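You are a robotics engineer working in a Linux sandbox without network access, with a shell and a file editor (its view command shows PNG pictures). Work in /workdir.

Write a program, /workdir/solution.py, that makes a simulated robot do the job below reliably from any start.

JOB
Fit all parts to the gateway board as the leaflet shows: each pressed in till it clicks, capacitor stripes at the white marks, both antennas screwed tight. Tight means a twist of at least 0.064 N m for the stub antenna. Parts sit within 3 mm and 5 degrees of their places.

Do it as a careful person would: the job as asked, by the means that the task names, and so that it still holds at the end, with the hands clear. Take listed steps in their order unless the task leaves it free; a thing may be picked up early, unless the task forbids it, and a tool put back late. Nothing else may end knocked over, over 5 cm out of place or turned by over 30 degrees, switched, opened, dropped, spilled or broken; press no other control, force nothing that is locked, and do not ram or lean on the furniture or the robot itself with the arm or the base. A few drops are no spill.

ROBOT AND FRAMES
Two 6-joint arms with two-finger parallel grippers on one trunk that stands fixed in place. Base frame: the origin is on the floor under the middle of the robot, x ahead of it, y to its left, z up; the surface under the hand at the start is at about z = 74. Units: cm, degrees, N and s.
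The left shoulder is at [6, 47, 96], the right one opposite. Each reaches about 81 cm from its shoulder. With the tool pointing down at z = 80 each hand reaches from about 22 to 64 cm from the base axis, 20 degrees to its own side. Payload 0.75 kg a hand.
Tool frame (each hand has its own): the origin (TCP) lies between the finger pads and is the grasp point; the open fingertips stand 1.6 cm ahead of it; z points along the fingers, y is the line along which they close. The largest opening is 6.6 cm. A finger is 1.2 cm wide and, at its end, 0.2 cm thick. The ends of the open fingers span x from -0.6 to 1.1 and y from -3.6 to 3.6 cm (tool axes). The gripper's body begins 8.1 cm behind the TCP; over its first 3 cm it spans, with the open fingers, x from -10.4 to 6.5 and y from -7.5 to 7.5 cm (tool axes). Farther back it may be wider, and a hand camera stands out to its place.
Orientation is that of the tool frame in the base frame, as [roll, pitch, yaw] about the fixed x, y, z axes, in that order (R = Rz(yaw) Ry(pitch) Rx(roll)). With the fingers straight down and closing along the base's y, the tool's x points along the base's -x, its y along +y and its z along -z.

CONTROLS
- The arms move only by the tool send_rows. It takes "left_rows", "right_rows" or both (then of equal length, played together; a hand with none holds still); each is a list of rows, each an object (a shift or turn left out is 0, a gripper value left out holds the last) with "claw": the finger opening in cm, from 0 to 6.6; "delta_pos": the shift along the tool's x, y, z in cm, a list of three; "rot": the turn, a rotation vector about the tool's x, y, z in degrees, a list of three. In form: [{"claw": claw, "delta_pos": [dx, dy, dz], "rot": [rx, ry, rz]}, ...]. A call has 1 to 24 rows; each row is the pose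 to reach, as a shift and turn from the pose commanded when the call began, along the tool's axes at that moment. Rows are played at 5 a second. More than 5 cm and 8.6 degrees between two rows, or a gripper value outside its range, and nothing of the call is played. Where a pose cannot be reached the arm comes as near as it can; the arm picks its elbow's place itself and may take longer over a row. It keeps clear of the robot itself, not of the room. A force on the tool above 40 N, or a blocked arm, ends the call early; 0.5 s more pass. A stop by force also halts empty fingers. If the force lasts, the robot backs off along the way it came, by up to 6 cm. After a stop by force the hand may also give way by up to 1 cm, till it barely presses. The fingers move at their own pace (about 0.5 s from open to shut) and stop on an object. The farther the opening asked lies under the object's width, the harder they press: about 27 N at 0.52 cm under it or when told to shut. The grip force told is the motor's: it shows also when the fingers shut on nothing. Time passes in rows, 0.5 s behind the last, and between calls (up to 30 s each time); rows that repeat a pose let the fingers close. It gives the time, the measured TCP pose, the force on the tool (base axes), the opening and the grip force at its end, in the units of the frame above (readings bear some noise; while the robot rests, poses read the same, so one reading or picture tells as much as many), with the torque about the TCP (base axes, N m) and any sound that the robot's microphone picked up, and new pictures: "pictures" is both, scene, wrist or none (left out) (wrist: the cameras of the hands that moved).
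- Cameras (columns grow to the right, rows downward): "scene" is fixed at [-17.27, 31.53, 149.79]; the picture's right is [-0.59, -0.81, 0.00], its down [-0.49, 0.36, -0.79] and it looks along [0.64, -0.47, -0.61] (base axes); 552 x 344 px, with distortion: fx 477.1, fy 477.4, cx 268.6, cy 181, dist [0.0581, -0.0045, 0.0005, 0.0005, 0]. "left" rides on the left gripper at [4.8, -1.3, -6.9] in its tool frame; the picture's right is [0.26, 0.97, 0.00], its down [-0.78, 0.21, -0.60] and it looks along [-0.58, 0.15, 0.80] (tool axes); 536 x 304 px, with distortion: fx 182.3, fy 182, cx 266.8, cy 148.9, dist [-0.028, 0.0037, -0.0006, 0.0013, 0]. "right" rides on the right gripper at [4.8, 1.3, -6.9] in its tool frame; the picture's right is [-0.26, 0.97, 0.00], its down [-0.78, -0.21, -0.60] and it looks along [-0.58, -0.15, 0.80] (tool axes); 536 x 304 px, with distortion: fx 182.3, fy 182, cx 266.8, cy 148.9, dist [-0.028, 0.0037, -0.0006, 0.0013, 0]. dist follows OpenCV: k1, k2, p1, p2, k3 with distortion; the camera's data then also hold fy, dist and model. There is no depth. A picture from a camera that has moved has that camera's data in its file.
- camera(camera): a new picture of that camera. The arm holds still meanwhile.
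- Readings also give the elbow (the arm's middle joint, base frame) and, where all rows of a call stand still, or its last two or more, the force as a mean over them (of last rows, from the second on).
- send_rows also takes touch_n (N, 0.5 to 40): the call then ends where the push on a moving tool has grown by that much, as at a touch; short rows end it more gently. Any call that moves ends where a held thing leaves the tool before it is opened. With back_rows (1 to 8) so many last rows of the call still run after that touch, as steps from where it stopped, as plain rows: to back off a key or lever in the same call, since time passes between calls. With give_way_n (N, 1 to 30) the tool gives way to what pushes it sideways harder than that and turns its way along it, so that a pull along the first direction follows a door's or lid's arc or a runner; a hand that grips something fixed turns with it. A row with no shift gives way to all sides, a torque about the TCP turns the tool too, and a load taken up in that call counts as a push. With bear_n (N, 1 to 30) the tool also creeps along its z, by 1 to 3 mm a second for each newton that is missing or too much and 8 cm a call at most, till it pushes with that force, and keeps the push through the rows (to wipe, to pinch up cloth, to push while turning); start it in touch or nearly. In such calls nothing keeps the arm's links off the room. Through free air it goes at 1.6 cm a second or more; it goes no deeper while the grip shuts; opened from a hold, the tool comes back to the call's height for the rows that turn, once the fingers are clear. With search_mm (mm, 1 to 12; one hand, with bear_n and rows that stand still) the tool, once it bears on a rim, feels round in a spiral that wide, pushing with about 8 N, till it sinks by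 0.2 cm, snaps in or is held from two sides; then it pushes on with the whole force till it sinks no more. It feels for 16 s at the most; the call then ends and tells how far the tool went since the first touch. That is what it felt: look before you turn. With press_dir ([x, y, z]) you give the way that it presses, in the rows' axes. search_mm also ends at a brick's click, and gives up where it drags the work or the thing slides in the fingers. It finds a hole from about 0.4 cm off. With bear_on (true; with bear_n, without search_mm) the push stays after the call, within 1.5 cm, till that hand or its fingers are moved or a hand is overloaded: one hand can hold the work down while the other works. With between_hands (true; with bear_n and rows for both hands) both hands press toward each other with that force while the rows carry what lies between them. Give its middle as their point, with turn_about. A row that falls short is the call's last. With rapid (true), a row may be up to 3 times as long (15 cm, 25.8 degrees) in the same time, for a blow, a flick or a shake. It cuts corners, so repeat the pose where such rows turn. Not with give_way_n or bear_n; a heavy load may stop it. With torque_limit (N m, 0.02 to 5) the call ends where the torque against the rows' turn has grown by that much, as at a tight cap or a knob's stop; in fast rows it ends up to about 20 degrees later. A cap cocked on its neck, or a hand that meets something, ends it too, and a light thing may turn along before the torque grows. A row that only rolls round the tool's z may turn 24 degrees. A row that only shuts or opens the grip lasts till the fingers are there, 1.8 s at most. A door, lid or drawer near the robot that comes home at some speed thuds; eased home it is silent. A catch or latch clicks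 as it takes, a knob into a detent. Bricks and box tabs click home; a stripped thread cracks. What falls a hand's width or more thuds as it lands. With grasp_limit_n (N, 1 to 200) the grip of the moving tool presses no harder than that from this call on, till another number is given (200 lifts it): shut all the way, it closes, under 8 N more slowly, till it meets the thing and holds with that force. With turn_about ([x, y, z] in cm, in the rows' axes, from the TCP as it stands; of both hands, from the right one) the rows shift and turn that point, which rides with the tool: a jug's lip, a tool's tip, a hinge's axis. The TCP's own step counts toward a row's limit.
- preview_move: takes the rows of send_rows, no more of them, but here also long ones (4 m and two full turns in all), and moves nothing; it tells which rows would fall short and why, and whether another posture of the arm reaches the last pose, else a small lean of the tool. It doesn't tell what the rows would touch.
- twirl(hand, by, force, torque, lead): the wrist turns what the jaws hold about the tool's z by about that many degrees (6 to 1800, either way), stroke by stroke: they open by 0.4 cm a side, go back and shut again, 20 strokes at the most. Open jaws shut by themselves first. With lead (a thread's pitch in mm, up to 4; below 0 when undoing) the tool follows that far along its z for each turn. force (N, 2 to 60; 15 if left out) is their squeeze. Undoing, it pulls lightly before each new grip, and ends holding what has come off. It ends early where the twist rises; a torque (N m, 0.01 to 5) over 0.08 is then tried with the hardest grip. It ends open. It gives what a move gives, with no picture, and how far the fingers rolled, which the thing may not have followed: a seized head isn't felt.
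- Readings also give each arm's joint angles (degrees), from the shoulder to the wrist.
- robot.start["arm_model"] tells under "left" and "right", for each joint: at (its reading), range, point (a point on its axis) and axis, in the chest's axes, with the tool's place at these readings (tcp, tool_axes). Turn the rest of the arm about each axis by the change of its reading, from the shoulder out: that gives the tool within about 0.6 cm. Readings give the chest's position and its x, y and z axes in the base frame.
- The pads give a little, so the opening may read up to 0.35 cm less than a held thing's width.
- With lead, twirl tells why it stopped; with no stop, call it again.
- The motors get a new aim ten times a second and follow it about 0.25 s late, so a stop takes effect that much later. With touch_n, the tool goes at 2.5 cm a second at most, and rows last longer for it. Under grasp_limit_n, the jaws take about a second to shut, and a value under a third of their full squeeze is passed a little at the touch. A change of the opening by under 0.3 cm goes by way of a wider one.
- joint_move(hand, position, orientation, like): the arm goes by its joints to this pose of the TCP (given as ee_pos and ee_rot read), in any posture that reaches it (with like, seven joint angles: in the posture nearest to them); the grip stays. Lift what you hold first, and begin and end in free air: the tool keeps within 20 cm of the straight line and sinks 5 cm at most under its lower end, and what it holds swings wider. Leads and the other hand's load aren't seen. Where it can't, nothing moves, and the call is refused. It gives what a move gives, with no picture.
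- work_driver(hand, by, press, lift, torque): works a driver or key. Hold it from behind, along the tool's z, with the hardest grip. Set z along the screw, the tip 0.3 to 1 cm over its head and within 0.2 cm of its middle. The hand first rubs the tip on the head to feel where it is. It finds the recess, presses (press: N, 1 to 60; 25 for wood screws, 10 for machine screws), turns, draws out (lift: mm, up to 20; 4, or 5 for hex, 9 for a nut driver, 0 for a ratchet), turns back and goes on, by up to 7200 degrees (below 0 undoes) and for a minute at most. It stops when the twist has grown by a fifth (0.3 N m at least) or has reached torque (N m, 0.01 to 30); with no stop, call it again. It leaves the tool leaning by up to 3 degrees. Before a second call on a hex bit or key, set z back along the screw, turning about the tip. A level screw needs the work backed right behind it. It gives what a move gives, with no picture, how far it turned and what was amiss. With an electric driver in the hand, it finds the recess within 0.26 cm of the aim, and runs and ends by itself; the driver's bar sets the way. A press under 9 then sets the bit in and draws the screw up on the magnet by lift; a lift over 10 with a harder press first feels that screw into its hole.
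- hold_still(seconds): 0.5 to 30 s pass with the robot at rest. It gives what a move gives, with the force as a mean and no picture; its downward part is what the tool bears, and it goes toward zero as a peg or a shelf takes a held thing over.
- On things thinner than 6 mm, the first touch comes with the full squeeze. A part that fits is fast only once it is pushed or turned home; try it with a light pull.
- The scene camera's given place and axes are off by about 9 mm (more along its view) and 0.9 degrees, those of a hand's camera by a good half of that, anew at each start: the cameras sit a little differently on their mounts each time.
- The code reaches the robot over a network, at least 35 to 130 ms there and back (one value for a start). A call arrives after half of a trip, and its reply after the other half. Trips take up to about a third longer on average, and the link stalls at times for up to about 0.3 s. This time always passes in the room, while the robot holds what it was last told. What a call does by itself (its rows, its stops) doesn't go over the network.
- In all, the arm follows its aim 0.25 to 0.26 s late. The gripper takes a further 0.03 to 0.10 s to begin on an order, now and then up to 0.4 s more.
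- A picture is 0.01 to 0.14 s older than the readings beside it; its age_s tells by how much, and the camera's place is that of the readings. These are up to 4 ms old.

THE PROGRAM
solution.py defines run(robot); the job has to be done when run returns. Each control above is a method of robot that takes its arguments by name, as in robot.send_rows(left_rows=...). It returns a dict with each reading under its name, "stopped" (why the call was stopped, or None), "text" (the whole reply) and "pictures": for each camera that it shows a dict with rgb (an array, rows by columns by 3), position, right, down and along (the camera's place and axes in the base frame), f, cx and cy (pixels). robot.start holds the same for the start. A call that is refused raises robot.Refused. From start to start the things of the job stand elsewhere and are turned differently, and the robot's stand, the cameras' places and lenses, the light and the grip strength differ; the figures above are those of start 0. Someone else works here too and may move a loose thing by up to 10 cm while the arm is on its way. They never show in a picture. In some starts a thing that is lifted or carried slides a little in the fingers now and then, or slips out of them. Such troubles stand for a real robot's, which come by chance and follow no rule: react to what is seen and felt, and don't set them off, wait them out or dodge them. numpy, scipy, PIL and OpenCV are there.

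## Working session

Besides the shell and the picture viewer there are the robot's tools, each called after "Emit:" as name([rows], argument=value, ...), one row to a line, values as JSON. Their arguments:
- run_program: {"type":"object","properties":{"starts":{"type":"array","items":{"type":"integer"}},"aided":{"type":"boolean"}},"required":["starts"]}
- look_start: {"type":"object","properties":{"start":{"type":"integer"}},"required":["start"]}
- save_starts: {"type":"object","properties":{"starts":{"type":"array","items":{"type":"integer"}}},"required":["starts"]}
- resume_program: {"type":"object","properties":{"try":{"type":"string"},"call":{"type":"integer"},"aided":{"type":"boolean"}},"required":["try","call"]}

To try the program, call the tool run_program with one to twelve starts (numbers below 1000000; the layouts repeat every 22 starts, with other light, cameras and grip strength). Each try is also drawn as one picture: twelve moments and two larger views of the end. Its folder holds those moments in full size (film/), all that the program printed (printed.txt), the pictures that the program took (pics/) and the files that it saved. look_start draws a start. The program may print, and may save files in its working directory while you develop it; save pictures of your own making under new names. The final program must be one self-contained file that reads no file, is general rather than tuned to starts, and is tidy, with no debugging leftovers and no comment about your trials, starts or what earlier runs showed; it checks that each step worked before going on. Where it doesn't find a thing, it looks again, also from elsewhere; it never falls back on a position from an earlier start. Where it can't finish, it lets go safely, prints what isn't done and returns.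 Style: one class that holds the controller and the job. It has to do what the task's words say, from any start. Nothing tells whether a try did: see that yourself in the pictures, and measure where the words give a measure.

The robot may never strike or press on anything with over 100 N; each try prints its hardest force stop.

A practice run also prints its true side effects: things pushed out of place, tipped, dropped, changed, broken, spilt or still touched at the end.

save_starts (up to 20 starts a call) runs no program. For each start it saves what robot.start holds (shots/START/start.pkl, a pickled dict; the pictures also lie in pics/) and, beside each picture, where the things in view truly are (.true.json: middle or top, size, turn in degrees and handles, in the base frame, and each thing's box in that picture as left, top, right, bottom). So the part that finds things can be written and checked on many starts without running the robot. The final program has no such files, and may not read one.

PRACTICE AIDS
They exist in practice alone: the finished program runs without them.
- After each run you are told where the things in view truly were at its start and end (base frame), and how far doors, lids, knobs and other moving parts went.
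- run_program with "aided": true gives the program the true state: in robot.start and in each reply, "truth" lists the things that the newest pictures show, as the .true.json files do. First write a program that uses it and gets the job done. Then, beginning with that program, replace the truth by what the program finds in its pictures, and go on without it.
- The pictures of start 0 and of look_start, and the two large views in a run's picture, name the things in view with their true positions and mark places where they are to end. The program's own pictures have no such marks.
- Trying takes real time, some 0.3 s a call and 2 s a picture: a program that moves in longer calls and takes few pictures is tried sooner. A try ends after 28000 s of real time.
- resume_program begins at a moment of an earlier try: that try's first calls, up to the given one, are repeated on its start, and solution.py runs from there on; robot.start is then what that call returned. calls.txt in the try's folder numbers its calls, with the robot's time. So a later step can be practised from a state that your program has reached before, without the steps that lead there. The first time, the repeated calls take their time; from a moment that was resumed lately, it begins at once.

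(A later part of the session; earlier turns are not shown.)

```bash
cd /workdir; sed -n 145,222p src/b_model.py; cat src/c_see.py
```

```text
    low, high = spots.min(2) - reach, spots.max(2) + reach
    for obstacle in obstacles:
        close = np.nonzero((low < obstacle.high).all(1) & (high > obstacle.low).all(1))[0]
        if len(close):
            mine = spots[close]
            near = ((mine > (obstacle.low - reach).astype(np.float32)[:, None])
                    & (mine < (obstacle.high + reach).astype(np.float32)[:, None])).all(1)
            owner, index = np.nonzero(near)
            distance = (obstacle.normals @ mine[owner, :, index].T + obstacle.heights[:, None]).max(0)
            np.minimum.at(room, close[owner], distance - margins[index])
    return room


def forward(hand, q):
    """The tool's pose at these joint angles."""
    upper = about(EZ, q[..., 0]) @ about(EY, q[..., 1])
    fore = upper @ about(EY, q[..., 2])
    wrist = fore @ about(EX, q[..., 3]) @ about(EY, q[..., 4]) @ about(EX, q[..., 5])
    tip = SHOULDER[hand] + UPPER_ARM * upper[..., 0] + FOREARM * fore[..., 0] + HAND_LENGTH * wrist[..., 0]
    return pose(tip, wrist @ TOOL_AXES)


def base_pose(hand, step):
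    """The transform that shifts a whole arm and turns it about its shoulder."""
    return nudged(pose(SHOULDER[hand]), step) @ pose(-SHOULDER[hand])


def wrapped(degrees):
    return (degrees + 180) % 360 - 180


def postures(hand, tool):
    """The two sets of joint angles (wrist bent down, wrist bent up) for a tool pose; NaN beyond reach."""
    wrist = tool[..., :3, 3] - HAND_LENGTH * tool[..., :3, 2] - SHOULDER[hand]
    cosine = ((wrist ** 2).sum(-1) - UPPER_ARM ** 2 - FOREARM ** 2) / (2 * UPPER_ARM * FOREARM)
    elbow = np.arccos(np.where(np.abs(cosine) <= 1, cosine, np.nan))
    lift = (-np.arctan2(wrist[..., 2], np.hypot(wrist[..., 0], wrist[..., 1]))
            - np.arctan2(FOREARM * np.sin(elbow), UPPER_ARM + FOREARM * cosine))
    swing = np.arctan2(wrist[..., 1], wrist[..., 0])
    fore = about(EZ, np.degrees(swing)) @ about(EY, np.degrees(lift + elbow))
    m = np.swapaxes(fore, -1, -2) @ tool[..., :3, :3] @ TOOL_AXES.T
    q = np.degrees(np.stack([swing, lift, elbow, np.arctan2(m[..., 1, 0], -m[..., 2, 0]),
                             np.arccos(np.clip(m[..., 0, 0], -1, 1)), np.arctan2(m[..., 0, 1], m[..., 0, 2])], -1))
    return np.stack([q, wrapped(q * [1, 1, 1, 1, -1, 1] + [0, 0, 0, 180, 0, 180])], -2)


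def joints_near(hand, tool, like):
    """The joint angles for a tool pose that continue the given ones."""
    both = like + wrapped(postures(hand, tool) - like)
    return both[np.argmin(np.abs(both - like).sum(1))]


def joint_room(q):
    """How many degrees the joints keep from their ends and from a straight wrist; negative if unusable."""
    room = np.minimum(np.minimum(q - JOINT_LOW, JOINT_HIGH - q).min(-1), np.abs(q[..., 4]) - 10)
    return np.nan_to_num(room, nan=-90)


def lag_terms(q, direction):
    """Per joint: 1, a measure of the weight's lever on it, and its direction of travel, and the product of these."""
    lift, slope = np.radians([q[1], q[1] + q[2]])
    hand = forward("right", q * [0, 1, 1, 1, 1, 1])[:3, 2]
    fore = np.cos(slope) + 0.3 * hand[0]
    roll = np.radians(q[3])
    lever = [0, 0.65 * np.cos(lift) + 0.55 * fore, fore, -hand[1] * np.cos(slope),
             hand[0] * np.cos(roll) + hand[1] * np.sin(roll) * np.sin(slope), 0]
    return np.stack([np.ones(6), lever, direction, np.abs(lever) * direction], 1)


def fingers_at(tool, width):
    return [(body, tool @ pose(side * width / 2 * EY)) for body, side in FINGERS]


# ---------------------------------------------------------------- the station
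# Its frame: origin in the middle of the board's surface, x away from the robot, y to the left.

TABLE_LEVEL, TRAY_LEVEL = -2.6, -2.12
BOARD = block(17.0, 28.0, (-0.16, 0))
# ---------------------------------------------------------------- measuring with the hand cameras

def pixel_slopes(lens, camera, points, normals):
    """How far each point's pixel moves along its normal as the point moves along the outer axes."""
    local = apply(inverse(camera), points)
    change = project(lens, local[:, None] + 0.01 * np.eye(3)) - project(lens, local)[:, None]
    return 100 * (change * normals[:, None]).sum(-1) @ camera[:3, :3].T


def step_slopes(slopes, points, pivot):
    """The same for a step of the whole body that the points belong to."""
    return np.c_[slopes, np.radians(np.cross(points - pivot, slopes))]


def robust_step(slopes, errors, sigma, prior, offset):
    """The step that best removes the errors while keeping near the prior, and what the errors tell of it."""
    step = np.zeros(slopes.shape[1])
    for softness in (6.0, 3.0, 2.0, 2.0):
        weight = 1 / sigma ** 2 / (1 + ((errors - slopes @ step) / sigma / softness) ** 2) ** 2
        information = (slopes.T * weight) @ slopes
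        step = np.linalg.solve(information + prior, slopes.T @ (weight * errors) - prior @ offset)
    return step, information, np.abs(errors - slopes @ step) < 2.5 * sigma


def joined(*finders):
    return lambda camera: [np.concatenate(column) for column in zip(*(find(camera) for find in finders))]


def fit_camera(lens, camera, start, spread, stages):
    """Refines a camera's pose; each stage finds points of known lines in the picture."""
    prior = np.diag(1 / np.square(spread))
    for find, sigma in stages:
        points, normals, errors, clear = find(camera)
        points, normals, errors = points[clear], normals[clear], errors[clear]
        slopes = -step_slopes(pixel_slopes(lens, camera, points, normals), points, camera[:3, 3])
        step, information, good = robust_step(slopes, errors, sigma, prior, difference(camera, start))
        camera = nudged(camera, step)
    return Record(camera=camera, information=information, found=int(good.sum()), tried=len(clear))


def search_camera(lens, start, spread, shapes, widths, rng):
    """Coarse search for the camera's pose at which each set of lines encloses its marked pixels."""
    total = np.zeros(6)
    for i, width in enumerate(widths):
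        images = [cv2.GaussianBlur(inside, (0, 0), 0.6 * width) for _, _, inside in shapes]

        def score(steps):
            back = inverse(nudged(start, total + steps))
            contrasts = []
            for (points, directions, _), image in zip(shapes, images):
                pixels, normals = line_normals(lens, apply(back, points), directions @ back[:, :3, :3].swapaxes(1, 2))
                contrast = sample(image, pixels - width * normals) - sample(image, pixels + width * normals)
                contrasts.append(contrast * in_picture(image, pixels))
            return np.hstack(contrasts).mean(1) - 0.002 * (((total + steps) / spread) ** 2).sum(1)

        total = total + best_of(score, np.array(spread) / (1 + 1.5 * i), 8, 300, rng)[0]
    return nudged(start, total)


def measure_mount(view, start, rng):
    """The camera's pose on the hand, from the outlines of the open fingers."""
    points, directions = along_lines(FINGER_EDGES, 0.25)
    points = points + view.width / 2 * EY
    points, directions = np.r_[points, points @ MIRROR], np.r_[directions, -directions @ MIRROR]
    light = view.rgb.max(2)
    spread = (0.6, 0.6, 0.6, 0.5, 0.5, 0.5)

    def finder(reach):
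        def find(camera):
            back = inverse(camera)
            pixels, normals = line_normals(view.lens, apply(back, points), directions @ back[:3, :3].T)
            errors, rise = find_steps(light, pixels, normals, reach)
            dark = sample(light, pixels + (errors - 2.5)[:, None] * normals) < 125
            return points, normals, errors, (rise > 35) & dark & in_picture(light, pixels, 6)
        return find

    guess = search_camera(view.lens, start, spread, [(points, directions, np.clip((130 - light) / 50, 0, 1))],
                          (7, 2.5), rng)
    fit = fit_camera(view.lens, guess, start, spread, [(finder(r), r / 10) for r in (8, 5, 3, 2)])
    return fit if fit.found > 0.65 * fit.tried else None


def greenness(rgb):
    """1 where a pixel has the board's green, 0 where it is not green at all."""
    return np.clip(((rgb[..., 1] - np.maximum(rgb[..., 0], rgb[..., 2])) / (rgb[..., 1] + 20) - 0.03) / 0.15, 0, 1)


def pinkness(rgb):
    return np.clip(((np.minimum(rgb[..., 0], 1.15 * rgb[..., 2]) - rgb[..., 1]) / (rgb[..., 0] + 20) + 0.06) / 0.16, 0, 1)


def blueness(rgb):
    return np.clip(((rgb[..., 2] - rgb[..., 0]) / (rgb[..., 2] + 20) - 0.08) / 0.15, 0, 1)


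def balance(mat):
    """The gains that give the mat its usual colour."""
    return (np.array([125.0, 165.0, 200.0]) / mat).astype(np.float32)


def find_pattern(view, start, spread, pattern, rng):
    """The level pose near the start at which each group of points falls on its colour."""
    maps = [cv2.GaussianBlur(colour(view.rgb), (0, 0), 1.0) for _, colour, _ in pattern]

    def places(steps):
        return nudged(start, np.insert(steps, [2, 2, 2], 0, axis=-1))

    def score(steps):
        local = inverse(view.camera) @ places(steps)
        total = -0.003 * ((steps / spread) ** 2).sum(1)
        for image, (points, _, weight) in zip(maps, pattern):
            pixels = project(view.lens, apply(local, points))
            total += weight * np.where(in_picture(image, pixels), sample(image, pixels), 0.3).mean(1)
        return total

    step, value = best_of(score, np.array(spread, float), 12, 500, rng)
    return places(step), value


def find_station(view, rng):
    """Roughly where the green board lies between its two pink trays."""
    sides = np.array([[-1], [1]])
    trays = grid(np.linspace(-7, 10, 6), (sides * np.linspace(18.6, 44.7, 7)).ravel(), TRAY_LEVEL)
    board = grid(np.linspace(-8, 8, 6), np.linspace(-13.5, 13.5, 7), 0)
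    pattern = [(trays, pinkness, 0.7), (board, greenness, 0.3)]
    return find_pattern(view, pose([50, -20, TABLE_HEIGHT - TABLE_LEVEL]), (8, 18, 4), pattern, rng)


def find_leaflet(view, station, rng):
    """Where the leaflet's foot cuts the blue mat off."""
    heights = np.array([1.0, 3.0, 5.0])[:, None] * unit(np.array([15.4, 0, 25.2]))
    sheet = np.concatenate([heights + y * EY for y in (-20.2, 20.2)] + [heights[0] + grid([0], range(-18, 19, 4), 0)])
    mat = np.concatenate([heights + y * EY for y in (-22, 22)] + [grid([-0.9], range(-18, 19, 4), 0)])
    pattern = [(mat, blueness, 1.0), (sheet, blueness, -1.0)]
    return find_pattern(view, station @ pose([20, 0, TABLE_LEVEL]), (3, 9, 4), pattern, rng)


def measure_board(view, start, spread, blockers, rng):
    """The camera's pose in the station's frame, from the board's rim and the frames printed on it."""
    green, pink = greenness(view.rgb), pinkness(view.rgb)
    white = cv2.GaussianBlur(np.log(view.rgb.sum(2) + 60), (0, 0), 0.5)

    def visible(camera, lines, bodies, margin):
        back = inverse(camera)
        local = apply(back, lines[0])
        pixels, normals = line_normals(view.lens, local, lines[1] @ back[:3, :3].T)
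        keep = in_picture(green, pixels, 5) & (local[:, 2] > 2)
        keep &= sample(view.finger_distance, pixels) > margin + 1
        points, pixels, normals = lines[0][keep], pixels[keep], normals[keep]
        for side in (-1, 1):
            rays = sight_lines(view.lens, np.r_[pixels + 2 * side * normals, [[0, 0]]])[:-1] @ camera[:3, :3].T
            keep = np.isinf(nearest_entry(bodies, camera[:3, 3], rays))
            points, pixels, normals = points[keep], pixels[keep], normals[keep]
        return points, pixels, normals

    def rim(image, lines, reach):
        def find(camera):
            points, pixels, normals = visible(camera, lines, blockers, reach / 2)
            errors, rise = find_steps(image, pixels, normals, reach)
            return points, normals, errors, rise > 0.25
        return find

    def frames(reach):
        def find(camera):
            points, pixels, normals = visible(camera, PRINT_POINTS, blockers, 2)
            offsets = np.arange(-reach, reach + 0.01, 0.5)
            middle, left, right = (across(white, pixels, normals, offsets + k) for k in (0, -1.7, 1.7))
            errors, ridge = peak(middle - (left + right) / 2 - 0.3 * np.abs(left - right), offsets)
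            return points, normals, errors, ridge > 0.03
        return find

    camera, stages = start, [(frames(2.5), 0.5), (frames(2), 0.3), (frames(1.5), 0.25)]
    if spread[0] > 0.2:
        rims = [(green, RIM_POINTS), (pink, tray_rims(start[:3, 3]))]
        shapes = [(points, -directions, np.where(view.finger_distance > 0, image, 0.5).astype(np.float32))
                  for image, (points, directions) in rims]
        camera = search_camera(view.lens, start, spread, shapes, (10, 3) if spread[0] > 0.5 else (3,), rng)
        stages = [(joined(*(rim(*r, reach) for r in rims)), reach / 6) for reach in (6, 3)] + [
            (joined(frames(reach), rim(*rims[1], 2.5)), sigma) for reach, sigma in ((3, 0.7), (2, 0.4), (1.5, 0.3))]
    return fit_camera(view.lens, camera, start, spread, stages)


def finger_distance(lens, shape, mount, width):
    """For each pixel, how many pixels it lies from the fingers."""
    v, u = np.mgrid[0:shape[0]:2, 0:shape[1]:2]
    rays = sight_lines(lens, np.stack([u, v], -1) + 0.5) @ mount[:3, :3].T
    free = np.isinf(nearest_entry(fingers_at(np.eye(4), width), mount[:3, 3], rays)).reshape(u.shape)
    distance = cv2.distanceTransform(free.astype(np.uint8), cv2.DIST_L2, 5)
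    return cv2.resize(np.maximum(2 * distance - 1, 0), shape[1::-1])


def shows(view, points, margin):
    """Which points lie in the picture, that many pixels from its border and from the fingers."""
    local = apply(inverse(view.camera), points)
    pixels = project(view.lens, local)
    return (local[..., 2] > 1) & in_picture(view.rgb, pixels, margin) & (sample(view.finger_distance, pixels) > margin)


def weight_root(information, floor):
    """The matrix that weighs a measured pose, allowing for a least uncertainty."""
    covariance = np.linalg.inv(information + 1e-6 * np.eye(6)) + np.diag(np.square(floor))
    return np.linalg.cholesky(np.linalg.inv(covariance)).T
```

```bash
cd /workdir; cat src/d_fit.py
```

```text
# ---------------------------------------------------------------- finding the parts in pictures

def tones(rgb):
    """Warmth, tint and lightness of colours."""
    return np.log(rgb + 25) @ np.array([[70, 0, -70], [41, -82, 41], [33, 33, 33]]).T - (0, 0, 400)


def colour_table():
    """For each colour, in steps of four, how likely each material is."""
    tone = tones(4 * np.mgrid[0:64, 0:64, 0:64].reshape(3, -1).T + 1.5)
    odds = np.zeros((len(tone), len(PLAIN)), np.float32)
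    for material, middle, (a, b, c, d, e, f) in COLOURS:
        far = np.square((tone - middle) @ np.linalg.inv([[a, b, d], [0, c, e], [0, 0, f]])).sum(1)
        odds[:, MATERIALS.index(material)] += (1 + far / 8) ** -5.5 / (a * c * f)
    odds[:, :2] *= np.clip(np.exp((tone[:, 2:] - 55) / 15), 0.1, 4)
    return (odds / (odds.sum(1, keepdims=True) + 1e-30)).reshape(64, 64, 64, -1).astype(np.float16)


COLOUR_TABLE = colour_table()
SHARP = 12
CLEAR_STRIPE = 0.35
FAMILIES = (("orange", "red"), ("blue", "navy"), ("green",), ("white",), ("black",))


def materials_in(rgb):
    index = np.clip(rgb / 4, 0, 63).astype(np.uint8)
    return COLOUR_TABLE[index[..., 0], index[..., 1], index[..., 2]].astype(np.float32)


def covered_by(view, parts, margin):
    """Which pixels these parts cover, widened by a margin in cm."""
    mask = np.zeros(view.rgb.shape[:2], np.uint8)
    for part in parts:
        local = apply(inverse(view.camera) @ part.place, part.kind.hull.vertices)
        if local[:, 2].min() > 1 and (np.abs(local[:, :2]).max(1) < 2 * local[:, 2]).all():
            rim = cv2.convexHull(project(view.lens, local).round().astype(np.int32))
            cv2.fillConvexPoly(mask, rim, 1)
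            cv2.polylines(mask, [rim], True, 1, 1 + int(2 * margin * view.lens[0] / local[:, 2].mean()))
    return mask > 0


def blobs_in(view, parts):
    """Areas in the parts' colours that neither the scenery nor the known parts explain."""
    chances = materials_in(view.rgb * view.gains)
    free = (view.finger_distance > 4) & ~covered_by(view, parts, 0.3)
    eye, found = view.camera[:3, 3], []
    for colours in FAMILIES:
        numbers = [PLAIN.index(colour) for colour in colours]
        mask = (chances[..., numbers].sum(2) > 0.6) & free & (view.scenery >> numbers[0] & 1 == 0)
        count, labels, stats, centres = cv2.connectedComponentsWithStats(
            cv2.morphologyEx(mask.astype(np.uint8), cv2.MORPH_OPEN, np.ones((3, 3))))
        for label in range(1, count):
            line = sight_lines(view.lens, centres[label])[0]
            ray = view.camera[:3, :3] @ unit(line)
            distance = (TABLE_HEIGHT + 1.2 - eye[2]) / min(ray[2], -0.01)
            area = stats[label, 4] * (distance / view.lens[0]) ** 2 / np.linalg.norm(line) ** 3
            if 0 < distance < 48 and slant(ray) < 80 and 0.5 < area < 60:
                mine = cv2.GaussianBlur((labels == label).astype(np.float32), (0, 0), view.lens[0] / distance)
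                ray = view.camera[:3, :3] @ unit(sight_lines(view.lens, cv2.minMaxLoc(mine)[3])[0])
                found.append(Record(colours=colours, eye=eye, ray=ray, point=eye + distance * ray, area=area, view=view,
                                    worth=stats[label, 4] / distance))
    return found


def patch_of(view, middle, radius, others=(), screens=(), doubts=PLAIN):
    """The piece of a view round a point, with each pixel's evidence for each material; None if it is out of sight."""
    local = apply(inverse(view.camera), middle)
    if local[2] < 2 or np.abs(local[:2]).max() > 2 * local[2]:
        return None
    half = 1.1 * radius * view.lens[0] * np.linalg.norm(local) / local[2] ** 2 + 4
    u0, v0 = np.maximum(project(view.lens, local) - half, 0).astype(int)
    u1, v1 = np.maximum(project(view.lens, local) + half, 0).astype(int)
    rgb = view.rgb[v0:v1, u0:u1].astype(np.float32) * view.gains
    if min(rgb.shape[:2]) < 10:
        return None
    lens, scale = (*view.lens[:2], view.lens[2] - u0, view.lens[3] - v0, *view.lens[4:]), view.lens[0] / np.linalg.norm(local)
    v, u = np.mgrid[0:rgb.shape[0], 0:rgb.shape[1]]
    rays = sight_lines(lens, np.stack([u, v], -1)).reshape(*u.shape, 3)
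    free = (view.finger_distance > 1.5)[v0:v1, u0:u1] & ~covered_by(view, others, 0.05)[v0:v1, u0:u1]
    free &= nearest_entry(screens, view.camera[:3, 3], rays @ view.camera[:3, :3].T) > local[2] - 1
    free[[0, -1]], free[:, [0, -1]] = False, False
    chances, tone = materials_in(rgb), tones(rgb).astype(np.float32)
    doubtful = chances * ((view.scenery[v0:v1, u0:u1, None] >> np.arange(len(PLAIN))) & np.isin(PLAIN, doubts))
    evidence = ((chances - doubtful) @ EVIDENCE + doubtful @ np.where(EVIDENCE > 0, 0, 2 * EVIDENCE).clip(-1)).astype(np.float32)
    around = cv2.medianBlur(np.clip(tone[..., 2] + 40, 0, 255).astype(np.uint8), 2 * int(0.35 * scale) + 3) - 40.0
    for material, (sign, weight) in SPOTS.items():
        spots = cv2.GaussianBlur(np.maximum(sign * (tone[..., 2] - around), 0), (0, 0), 0.06 * scale)
        evidence[..., MATERIALS.index(material)] += weight * np.clip(spots / 6 - 0.5, -1, 1)
    return Record(view=view, window=np.s_[v0:v1, u0:u1], rgb=rgb, tones=tone, lens=lens, camera=view.camera, free=free,
                  evidence=evidence * free[..., None], blurred={}, rays=rays, scale=scale)


def softened(patch, kind, blur):
    """A patch's evidence for a part's materials, one below the other, blurred; details are widened first."""
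    if (blur, kind.name) not in patch.blurred:
        layers = []
        for material in kind.samples.palette:
            layer, width = patch.evidence[..., material], 2 * int(0.7 * blur * patch.scale) + 1
            if MATERIALS[material] != kind.colour:
                layer = cv2.dilate(layer, np.ones((width, width)))
            layers.append(cv2.GaussianBlur(layer, (0, 0), max(blur * patch.scale, 0.5)) * patch.free)
        patch.blurred[blur, kind.name] = np.concatenate(layers)
    return patch.blurred[blur, kind.name]


def rough_scores(kind, places, patches, blur):
    """How well the colours bear out each pose of a part, in square cm; the evidence is blurred by that many cm."""
    total, samples = 0, kind.samples
    for patch in patches:
        rows = patch.rgb.shape[0]
        local = (inverse(patch.camera) @ places).astype(np.float32)
        pixels = project(patch.lens, apply(local, samples.points))
        pixels[..., 1] = np.clip(pixels[..., 1], 0, rows - 1) + rows * samples.layers
        eyes = inverse(local)[:, :3, 3] - kind.height / 2 * EZ
        facing = np.maximum(unit(eyes) @ samples.normals.T, 0) * samples.seen[(eyes @ DIRECTIONS.T).argmax(1)]
        size = (patch.lens[0] / patch.scale) ** 2 / (eyes ** 2).sum(1)
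        total = total + size * (facing * sample(softened(patch, kind, blur), pixels)).sum(1)
    return total


def drawn(kind, place, patch):
    """The material that each pixel of a patch shows if the part lies there; -1 beside the part."""
    eye = inverse(place) @ patch.camera
    rays = patch.rays @ eye[:3, :3].T
    inside = np.isfinite(entry(kind.hull, eye[:3, 3], rays))
    picture = np.full(inside.shape, -1)
    picture[inside] = kind.materials[first_piece(kind.pieces, eye[:3, 3], rays[inside])[0]]
    return picture


def fine_score(kind, place, patches):
    """The evidence for a pose from pixels and edges, and the area of the part in sight (square cm)."""
    score = most = 0
    for patch in patches:
        picture = drawn(kind, place, patch)
        edges = find_edges(kind, place, patch, 1.5)
        score += 0.06 * (edges.weights * (edges.strength * np.exp(-edges.errors ** 2) - 0.3)).sum()
        score += np.take_along_axis(patch.evidence, picture[..., None], 2).sum() / patch.scale ** 2
        most += ((picture >= 0) & (picture != MATERIALS.index("mirror")) & patch.free).sum() / patch.scale ** 2
    return score, most


def middle_of(kind, place):
    return apply(place, kind.height / 2 * EZ)


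def moved(kind, places, steps):
    """Poses of a part nudged about its middle."""
    return nudged(places @ pose(kind.height / 2 * EZ), steps) @ pose(-kind.height / 2 * EZ)


def find_edges(kind, place, patch, reach):
    """Where the part's visible edges lie in a patch: points, their normals in the picture and the offsets found."""
    edges, eye = kind.edges, inverse(place) @ patch.camera
    facing = (unit(eye[:3, 3] - edges.points)[:, None] * edges.normals).sum(-1)
    rim = facing.prod(1) < 0
    crease = (facing.min(1) > 0.25) & (edges.normals.prod(1).sum(1) < 0.5) & (reach < 3)
    keep = np.nonzero(rim | crease)[0]
    keep = keep[first_piece(kind.pieces, eye[:3, 3], edges.points[keep] - eye[:3, 3])[1] > 0.997]
    local = inverse(eye)
    pixels, normals = line_normals(patch.lens, apply(local, edges.points[keep]), edges.directions[keep] @ local[:3, :3].T)
    beside = pixels + np.array([-1.2, 1.2])[:, None, None] * normals
    rays = sight_lines(patch.lens, np.r_[beside.reshape(-1, 2), [[0, 0]]])[:-1] @ eye[:3, :3].T
    first, second = kind.materials[first_piece(kind.pieces, eye[:3, 3], rays)[0]].reshape(2, -1)
    offsets = np.arange(-reach, reach + 0.01, 0.5)

    def rise(image, gap):
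        return across(image, pixels, normals, offsets + gap) - across(image, pixels, normals, offsets - gap)

    change, rows = rise(patch.evidence, 1.25), np.arange(len(keep))
    agreement = change[rows, :, second] - change[rows, :, first]
    sharpness = np.linalg.norm(rise(patch.tones, 0.75), axis=-1) - np.linalg.norm(rise(patch.tones, 2.25), axis=-1) / 3
    response = np.sqrt(np.maximum(sharpness, 0) / SHARP) * (0.6 + 0.4 * np.clip(agreement, -1, 1))
    errors, strength = peak(response + (reach >= 3) * agreement / 2, offsets)
    free = sample(patch.free.astype(np.float32), pixels + np.array([-2.0, 2.0])[:, None, None] * normals).min(0) > 0.99
    clear = free & ((first != second) | crease[keep])
    return Record(points=apply(place, edges.points[keep][clear]), normals=normals[clear], errors=errors[clear],
                  weights=np.where(first != second, 1, 0.5)[clear], strength=np.minimum(strength, 1)[clear])


def fit_edges(kind, place, patches, prior=None, start=None, reaches=(4, 3, 2, 1.5, 1.5)):
    """Refines a part's pose by its edges, near a start pose of which the prior tells how well it is known."""
    start = place if start is None else start
    prior = np.diag(1 / np.square([0.5] * 3 + [10] * 3)) if prior is None else prior
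    lift = pose(kind.height / 2 * EZ)
    for reach in reaches:
        slopes, errors = [], []
        for patch in patches:
            edges = find_edges(kind, place, patch, reach)
            trust = edges.weights * edges.strength * (edges.strength > 0.25)
            along = pixel_slopes(patch.lens, patch.camera, edges.points, edges.normals)
            slopes.append(step_slopes(along, edges.points, middle_of(kind, place)) * trust[:, None])
            errors.append(edges.errors * trust)
        step, information, _ = robust_step(np.concatenate(slopes), np.concatenate(errors), 0.15 + reach / 7, 4 * prior,
                                           difference(place @ lift, start @ lift))
        place = moved(kind, place, step)
    return place, information / 4


# Per round of the search: blur, shift and turn of the trials, trials for each pose, poses kept.
SEARCH_ROUNDS = ((0.3, 0.45, 5, 3, 40), (0.3, 0.22, 8, 8, 20), (0.3, 0.13, 6, 12, 10), (0.12, 0.1, 4, 20, 6),
                 (0.06, 0.06, 2.5, 25, 3))


def distinct(kind, places):
    """The poses that differ clearly from all before them."""
    turned = (places[:, None, :3, :3] @ kind.symmetry).reshape(len(places), -1, 9)
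    alike = (turned @ places[:, :3, :3].reshape(-1, 9).T).max(1) > 1 + 2 * np.cos(np.radians(14))
    middles = apply(places, [kind.height / 2 * EZ])[:, 0]
    alike &= np.linalg.norm(middles[:, None] - middles, axis=-1) < 0.6
    return places[~np.tril(alike, -1).any(1)]


def sunk(kind, places, ground):
    """How deep each pose puts a part into the table or into one of the ground's bodies."""
    corners = apply(places, kind.hull.vertices[::1 + len(kind.hull.vertices) // 24])
    depth = TABLE_HEIGHT - corners[..., 2]
    for body in ground:
        depth = np.maximum(depth, -(corners @ body.normals.T + body.heights).max(-1))
    return np.maximum(depth.max(-1) - 0.12, 0)


def search_part(kind, blob, site, patches, rng):
    """The poses on a blob's line of sight that the colours bear out best: flat on the floor, and leaning."""
    def on_ray(heights):
        return blob.eye + np.multiply.outer((site.floor + heights - blob.eye[2]) / blob.ray[2], blob.ray)

    spins = pose(rotation=about(EZ, np.arange(0, 360 / len(kind.symmetry[:2]), 15)))[:, None]
    middles = on_ray(apply(kind.rests, [kind.bulk[0].vertices.mean(0)])[:, 0, 2])
    flat = (pose(middles * [1, 1, 0] + site.floor * EZ) @ spins @ kind.rests).reshape(-1, 4, 4)
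    leaning = pose(on_ray(rng.uniform(0.3, 2.2, 250)), Rotation.random(250, random_state=rng).as_matrix())
    found = []
    for places, freedom in ((flat, [1, 1, 0, 0, 0, 1]), (leaning @ pose(-kind.height / 2 * EZ), 1)):
        if found and not site.may_lean:
            return found[0], []
        if found:
            tipped = rng.normal(0, [0.2] * 3 + [15] * 3, (16, len(found[0]), 6))
            places = np.r_[places, moved(kind, found[0], tipped).reshape(-1, 4, 4)]
        for blur, shift, swing, tries, kept in SEARCH_ROUNDS:
            steps = rng.standard_t(3, (max(tries, 200 // len(places)), len(places), 6)) * np.repeat([shift, swing], 3) * freedom
            trials = np.r_[[places], moved(kind, places, steps)]
            scores = (rough_scores(kind, trials.reshape(-1, 4, 4), patches, blur).reshape(trials.shape[:2])
                      - 4 * sunk(kind, trials, site.ground))
            best = np.argsort(-scores.max(0))[:3 * kept]
            places = distinct(kind, trials[scores.argmax(0)[best], best])[:kept]
        found.append(places)
    return found


def greyness(place, patches, spots, normals):
    """For each row of spots on a capacitor, how far all but one lack the sleeve's blue (0 to 1), and how well it is seen."""
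    total, weight = 0, 1e-6
    for patch in patches:
        local = inverse(patch.camera) @ place
        pixels = project(patch.lens, apply(local, spots))
        free, rgb = sample(patch.free.astype(np.float32), pixels) > 0.99, sample(patch.rgb, pixels)
        eye, fingers = patch.camera[:3, 3], fingers_at(patch.view.tool, patch.view.width)
        before_fingers = nearest_entry(fingers, eye, apply(place, spots) - eye) > 1
        free |= before_fingers & (sample(patch.view.finger_distance[patch.window], pixels) < 2)
        blue = np.sort(np.where(free, (rgb[..., 2] - rgb[..., 0]) / (rgb[..., 2] + 8), 0))[:, -2]
        facing = (unit(inverse(local)[:3, 3] - spots.mean(1)) * normals).sum(1)
        trust = np.clip(2.5 * (facing - 0.15), 0, 1) * (free.mean(1) > 0.6)
        total, weight = total + trust * np.clip((0.42 - blue) / 0.22, 0, 1), weight + trust
    return np.array([total, weight])


def capacitor_aligned(place, patches):
    """A capacitor's pose, turned so that its bare top and its stripe lie where it is not blue, and how clearly the stripe shows."""
    angles = np.arange(0, 360, 3)
    outward = about(EZ, angles) @ -EX
    radii = outward[:, None] * np.linspace(0, 1, 6)[:, None]
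    ends = [place, place @ pose(4.17 * EZ, about(EX, 180))]
    bare = [greyness(end, patches, 0.4 * radii + 3.57 * EZ, EZ).mean(1) @ (1, -0.3) for end in ends]
    place = ends[int(bare[1] > bare[0] + 0.05)]
    grey, seen = (greyness(place, patches, 0.78 * outward[:, None] + 0.28 * radii + 3.57 * EZ, EZ) + [[0.03], [0.1]]
                  + 0.7 * greyness(place, patches, 1.07 * outward[:, None] + np.outer(np.linspace(1, 3.2, 6), EZ), outward))
    apart = np.abs(wrapped(angles[:, None] - angles))
    scores = np.where(apart < 24, 1 / 15, np.where(apart < 42, -0.5 / 12, 0)) @ (grey / seen)
    pins = np.zeros(len(angles))
    for patch in patches:
        local = inverse(patch.camera) @ place
        if unit(inverse(local)[:3, 3])[2] < 0.35:
            pixels = project(patch.lens, apply(local, 0.5 * outward[:, None] + np.outer([0.05, 0.15, 0.25, 0.35], EZ)))
            pins += sample(cv2.GaussianBlur(patch.evidence[..., MATERIALS.index("pin")], (0, 0), 0.8), pixels).mean(1)
    best = np.argmax(scores + 0.06 * (pins + np.roll(pins, len(angles) // 2)))
    return place @ pose(rotation=about(EZ, angles[best])), scores[best]


def wire_holes_seen(kind, place, patches):
    """For a plug, the number of patches that show its wire holes where this pose has them, less those that show a blank face."""
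    holes, total = np.array([piece.vertices.mean(0) for piece in kind.pieces if piece.material == "hole"]), 0
    for patch in patches if len(holes) else ():
        local = inverse(patch.camera) @ place
        dark, light = (project(patch.lens, apply(local, (row + np.linspace(-0.25, 0.25, 5)[:, None, None] * EZ).reshape(-1, 3)))
                       for row in (holes, (holes[1:] + holes[:-1]) / 2))
        if sample(patch.free.astype(np.float32), dark).mean() > 0.7 and patch.scale > 8:
            levels = [np.log(sample(patch.rgb[..., 1], row) + 8).reshape(5, -1).mean(1) for row in (light, dark)]
            facing = -unit(inverse(local)[:3, 3] - holes.mean(0))[0]
            total += np.clip(facing / 0.15 - 1, 0, 1) * np.clip((levels[0] - levels[1]).max() / 0.15 - 1, -1, 1)
    return total


def telling_faces(kind, place):
    """The directions, of a part's top and its front, that tell it from its twins and cannot be seen from above."""
    faces = [place[:3, 2]] + [-place[:3, 0]] * ("plug" in kind.name or "card" in kind.name)
    return [face for face in faces if abs(face[2]) < 0.7]


def twins_of(kind, place):
    """Kinds and poses that look much like this one."""
    turns = [np.eye(3), *about(np.eye(3), [180] * 3)]
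    if kind.name in ("relay", "3-way plug") or "card" in kind.name:
        axis = EY if kind.name == "relay" else EX
        turns += [quarter @ t for quarter in about(axis, [90]) for t in turns]
    lift = pose((kind.height / 2 if "plug" in kind.name else kind.bulk[0].vertices[:, 2].mean()) * EZ)
    alike = [other for other in MODELS if other is kind or "card" in other.name and "card" in kind.name]
    return [(other, place @ lift @ pose(rotation=t) @ inverse(lift)) for other in alike for t in turns]


def scenery_of(view, station, leaflet):
    """For each pixel, a bit for each material that the fixed things there can look like."""
    v, u = np.mgrid[0:view.rgb.shape[0]:4, 0:view.rgb.shape[1]:4]
    rays = sight_lines(view.lens, np.stack([u, v], -1) + 1.5) @ view.camera[:3, :3].T
    eye = view.camera[:3, 3]
    depth = (TABLE_HEIGHT - eye[2]) / np.minimum(rays[:, 2], -1e-3)
    away = (np.abs(apply(inverse(station), eye + rays * depth[:, None])[:, :2] - (9.5, 0)) > (37, 64)).any(1)
    away |= nearest_entry([(PLINTH, np.eye(4)), (LEAFLET, leaflet), (LEAFLET_MARGIN, leaflet)], eye, rays) < depth
    trays = np.isfinite(nearest_entry([(tray, station) for tray in TRAYS], eye, rays))
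    in_sight = trays & (view.finger_distance[::4, ::4] > 5).ravel()
    white = materials_in(view.rgb[::4, ::4] * view.gains)[..., PLAIN.index("white")].ravel()
    washed_out = white[in_sight].sum() > 0.2 * in_sight.sum()
    bits = np.zeros(view.rgb.shape[:2], np.uint16)
    for where, materials in ((away, PLAIN[2:]), (trays & washed_out, ("white",)),
                             (np.isfinite(nearest_entry([(b, station) for b in CARRIER], eye, rays)), ("black", "white", "gold")),
                             (np.isfinite(nearest_entry([(b, station) for b in (BOARD, HEADERS)], eye, rays)), ("green",))):
        wide = cv2.resize(cv2.dilate(where.reshape(u.shape).astype(np.uint8), np.ones((3, 3))), bits.shape[::-1])
        bits |= wide * np.uint16(sum(1 << MATERIALS.index(m) for m in materials))
    return bits


def laid(kind, place, floor):
    """The nearest pose in which a part rests flat on the floor."""
    ups = kind.rests[:, 2, :3] @ place[:3, :3].T
    up = ups[ups[:, 2].argmax()]
    if kind.name == "capacitor" and abs(place[2, 2]) < 0.7:
        up = unit(EZ - place[2, 2] * place[:3, 2])
    elif kind.name == "capacitor" and place[2, 2] > 0:
        up = place[:3, 2]
    place = moved(kind, place, np.r_[0, 0, 0, unit(np.cross(up, EZ)) * slant(-up)])
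    return shifted(place, (floor - apply(place, kind.hull.vertices)[:, 2].min()) * EZ)


def free_to_roll(prior, place):
    """The prior for a pose, eased for turns about the part's own axis."""
    off_axis = np.eye(6) - np.outer(np.r_[0, 0, 0, place[:3, 2]], np.r_[0, 0, 0, place[:3, 2]])
    return off_axis @ prior @ off_axis + (np.eye(6) - off_axis) / 60


def resting_prior(kind, place):
    """How well the pose of a part that rests flat is known beforehand."""
    prior = np.diag(1 / np.square([0.5, 0.5, 0.07, 0.5, 0.5, 10]))
    return free_to_roll(prior, place) if kind.name == "capacitor" else prior


def polish(kind, place, patches, floor=None):
    """The best of a pose and its look-alikes once their edges are fitted; flat on the floor if one is given."""
    def refined(other, spot, reaches):
        return fit_edges(other, spot, patches, None if floor is None else resting_prior(other, spot), reaches=reaches)[0]

    twins = twins_of(kind, refined(kind, place, (4, 3, 2)))
    if kind.name == "capacitor":
        twins = [(kind, capacitor_aligned(spot, patches)[0]) for _, spot in twins[:2]]
    if floor is not None:
        twins = [(other, laid(other, spot, floor)) for other, spot in twins]
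    twins.sort(key=lambda twin: -rough_scores(twin[0], twin[1][None], patches, 0)[0])
    end_for_end = [twin for twin in twins[3:] if twin[1][:3, 2] @ twins[0][1][:3, 2] < -0.7]
    face_about = [twin for twin in twins[3:] if twin[0] is twins[0][0] and len(kind.symmetry) == 1
                  and twin[1][:3, 2] @ twins[0][1][:3, 2] > 0.7]
    fits = []
    for other, spot in twins[:3] + end_for_end[:1] + face_about[:1]:
        spot = refined(other, spot, (3, 2, 1.5))
        score, most = fine_score(other, spot, patches)
        score += 1.5 * wire_holes_seen(other, spot, patches)
        fits.append(Record(kind=other, place=spot, score=score, most=most, flat=floor is not None))
    return max(fits, key=lambda fit: fit.score)


def recognise(kinds, blob, site, patches, rng):
    """The kind of part and the pose that best explain a blob; site tells what it may rest on."""
    starts = ([], [])
    for kind in kinds:
        for group, places in zip(starts, search_part(kind, blob, site, patches, rng)):
            group += [(rough_scores(kind, place[None], patches, 0)[0], kind, place) for place in places]
    fits = [polish(kind, place, patches, floor) for group, floor, count in zip(starts, (site.floor, None), (2, 1))
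            for _, kind, place in sorted(group, key=lambda start: -start[0])[:count + (len(kinds) > 1)]]
    return max(fits, key=lambda fit: fit.score - fit.most * (0.15 + 0.04 * (not fit.flat) + sunk(fit.kind, fit.place, site.ground)))
```

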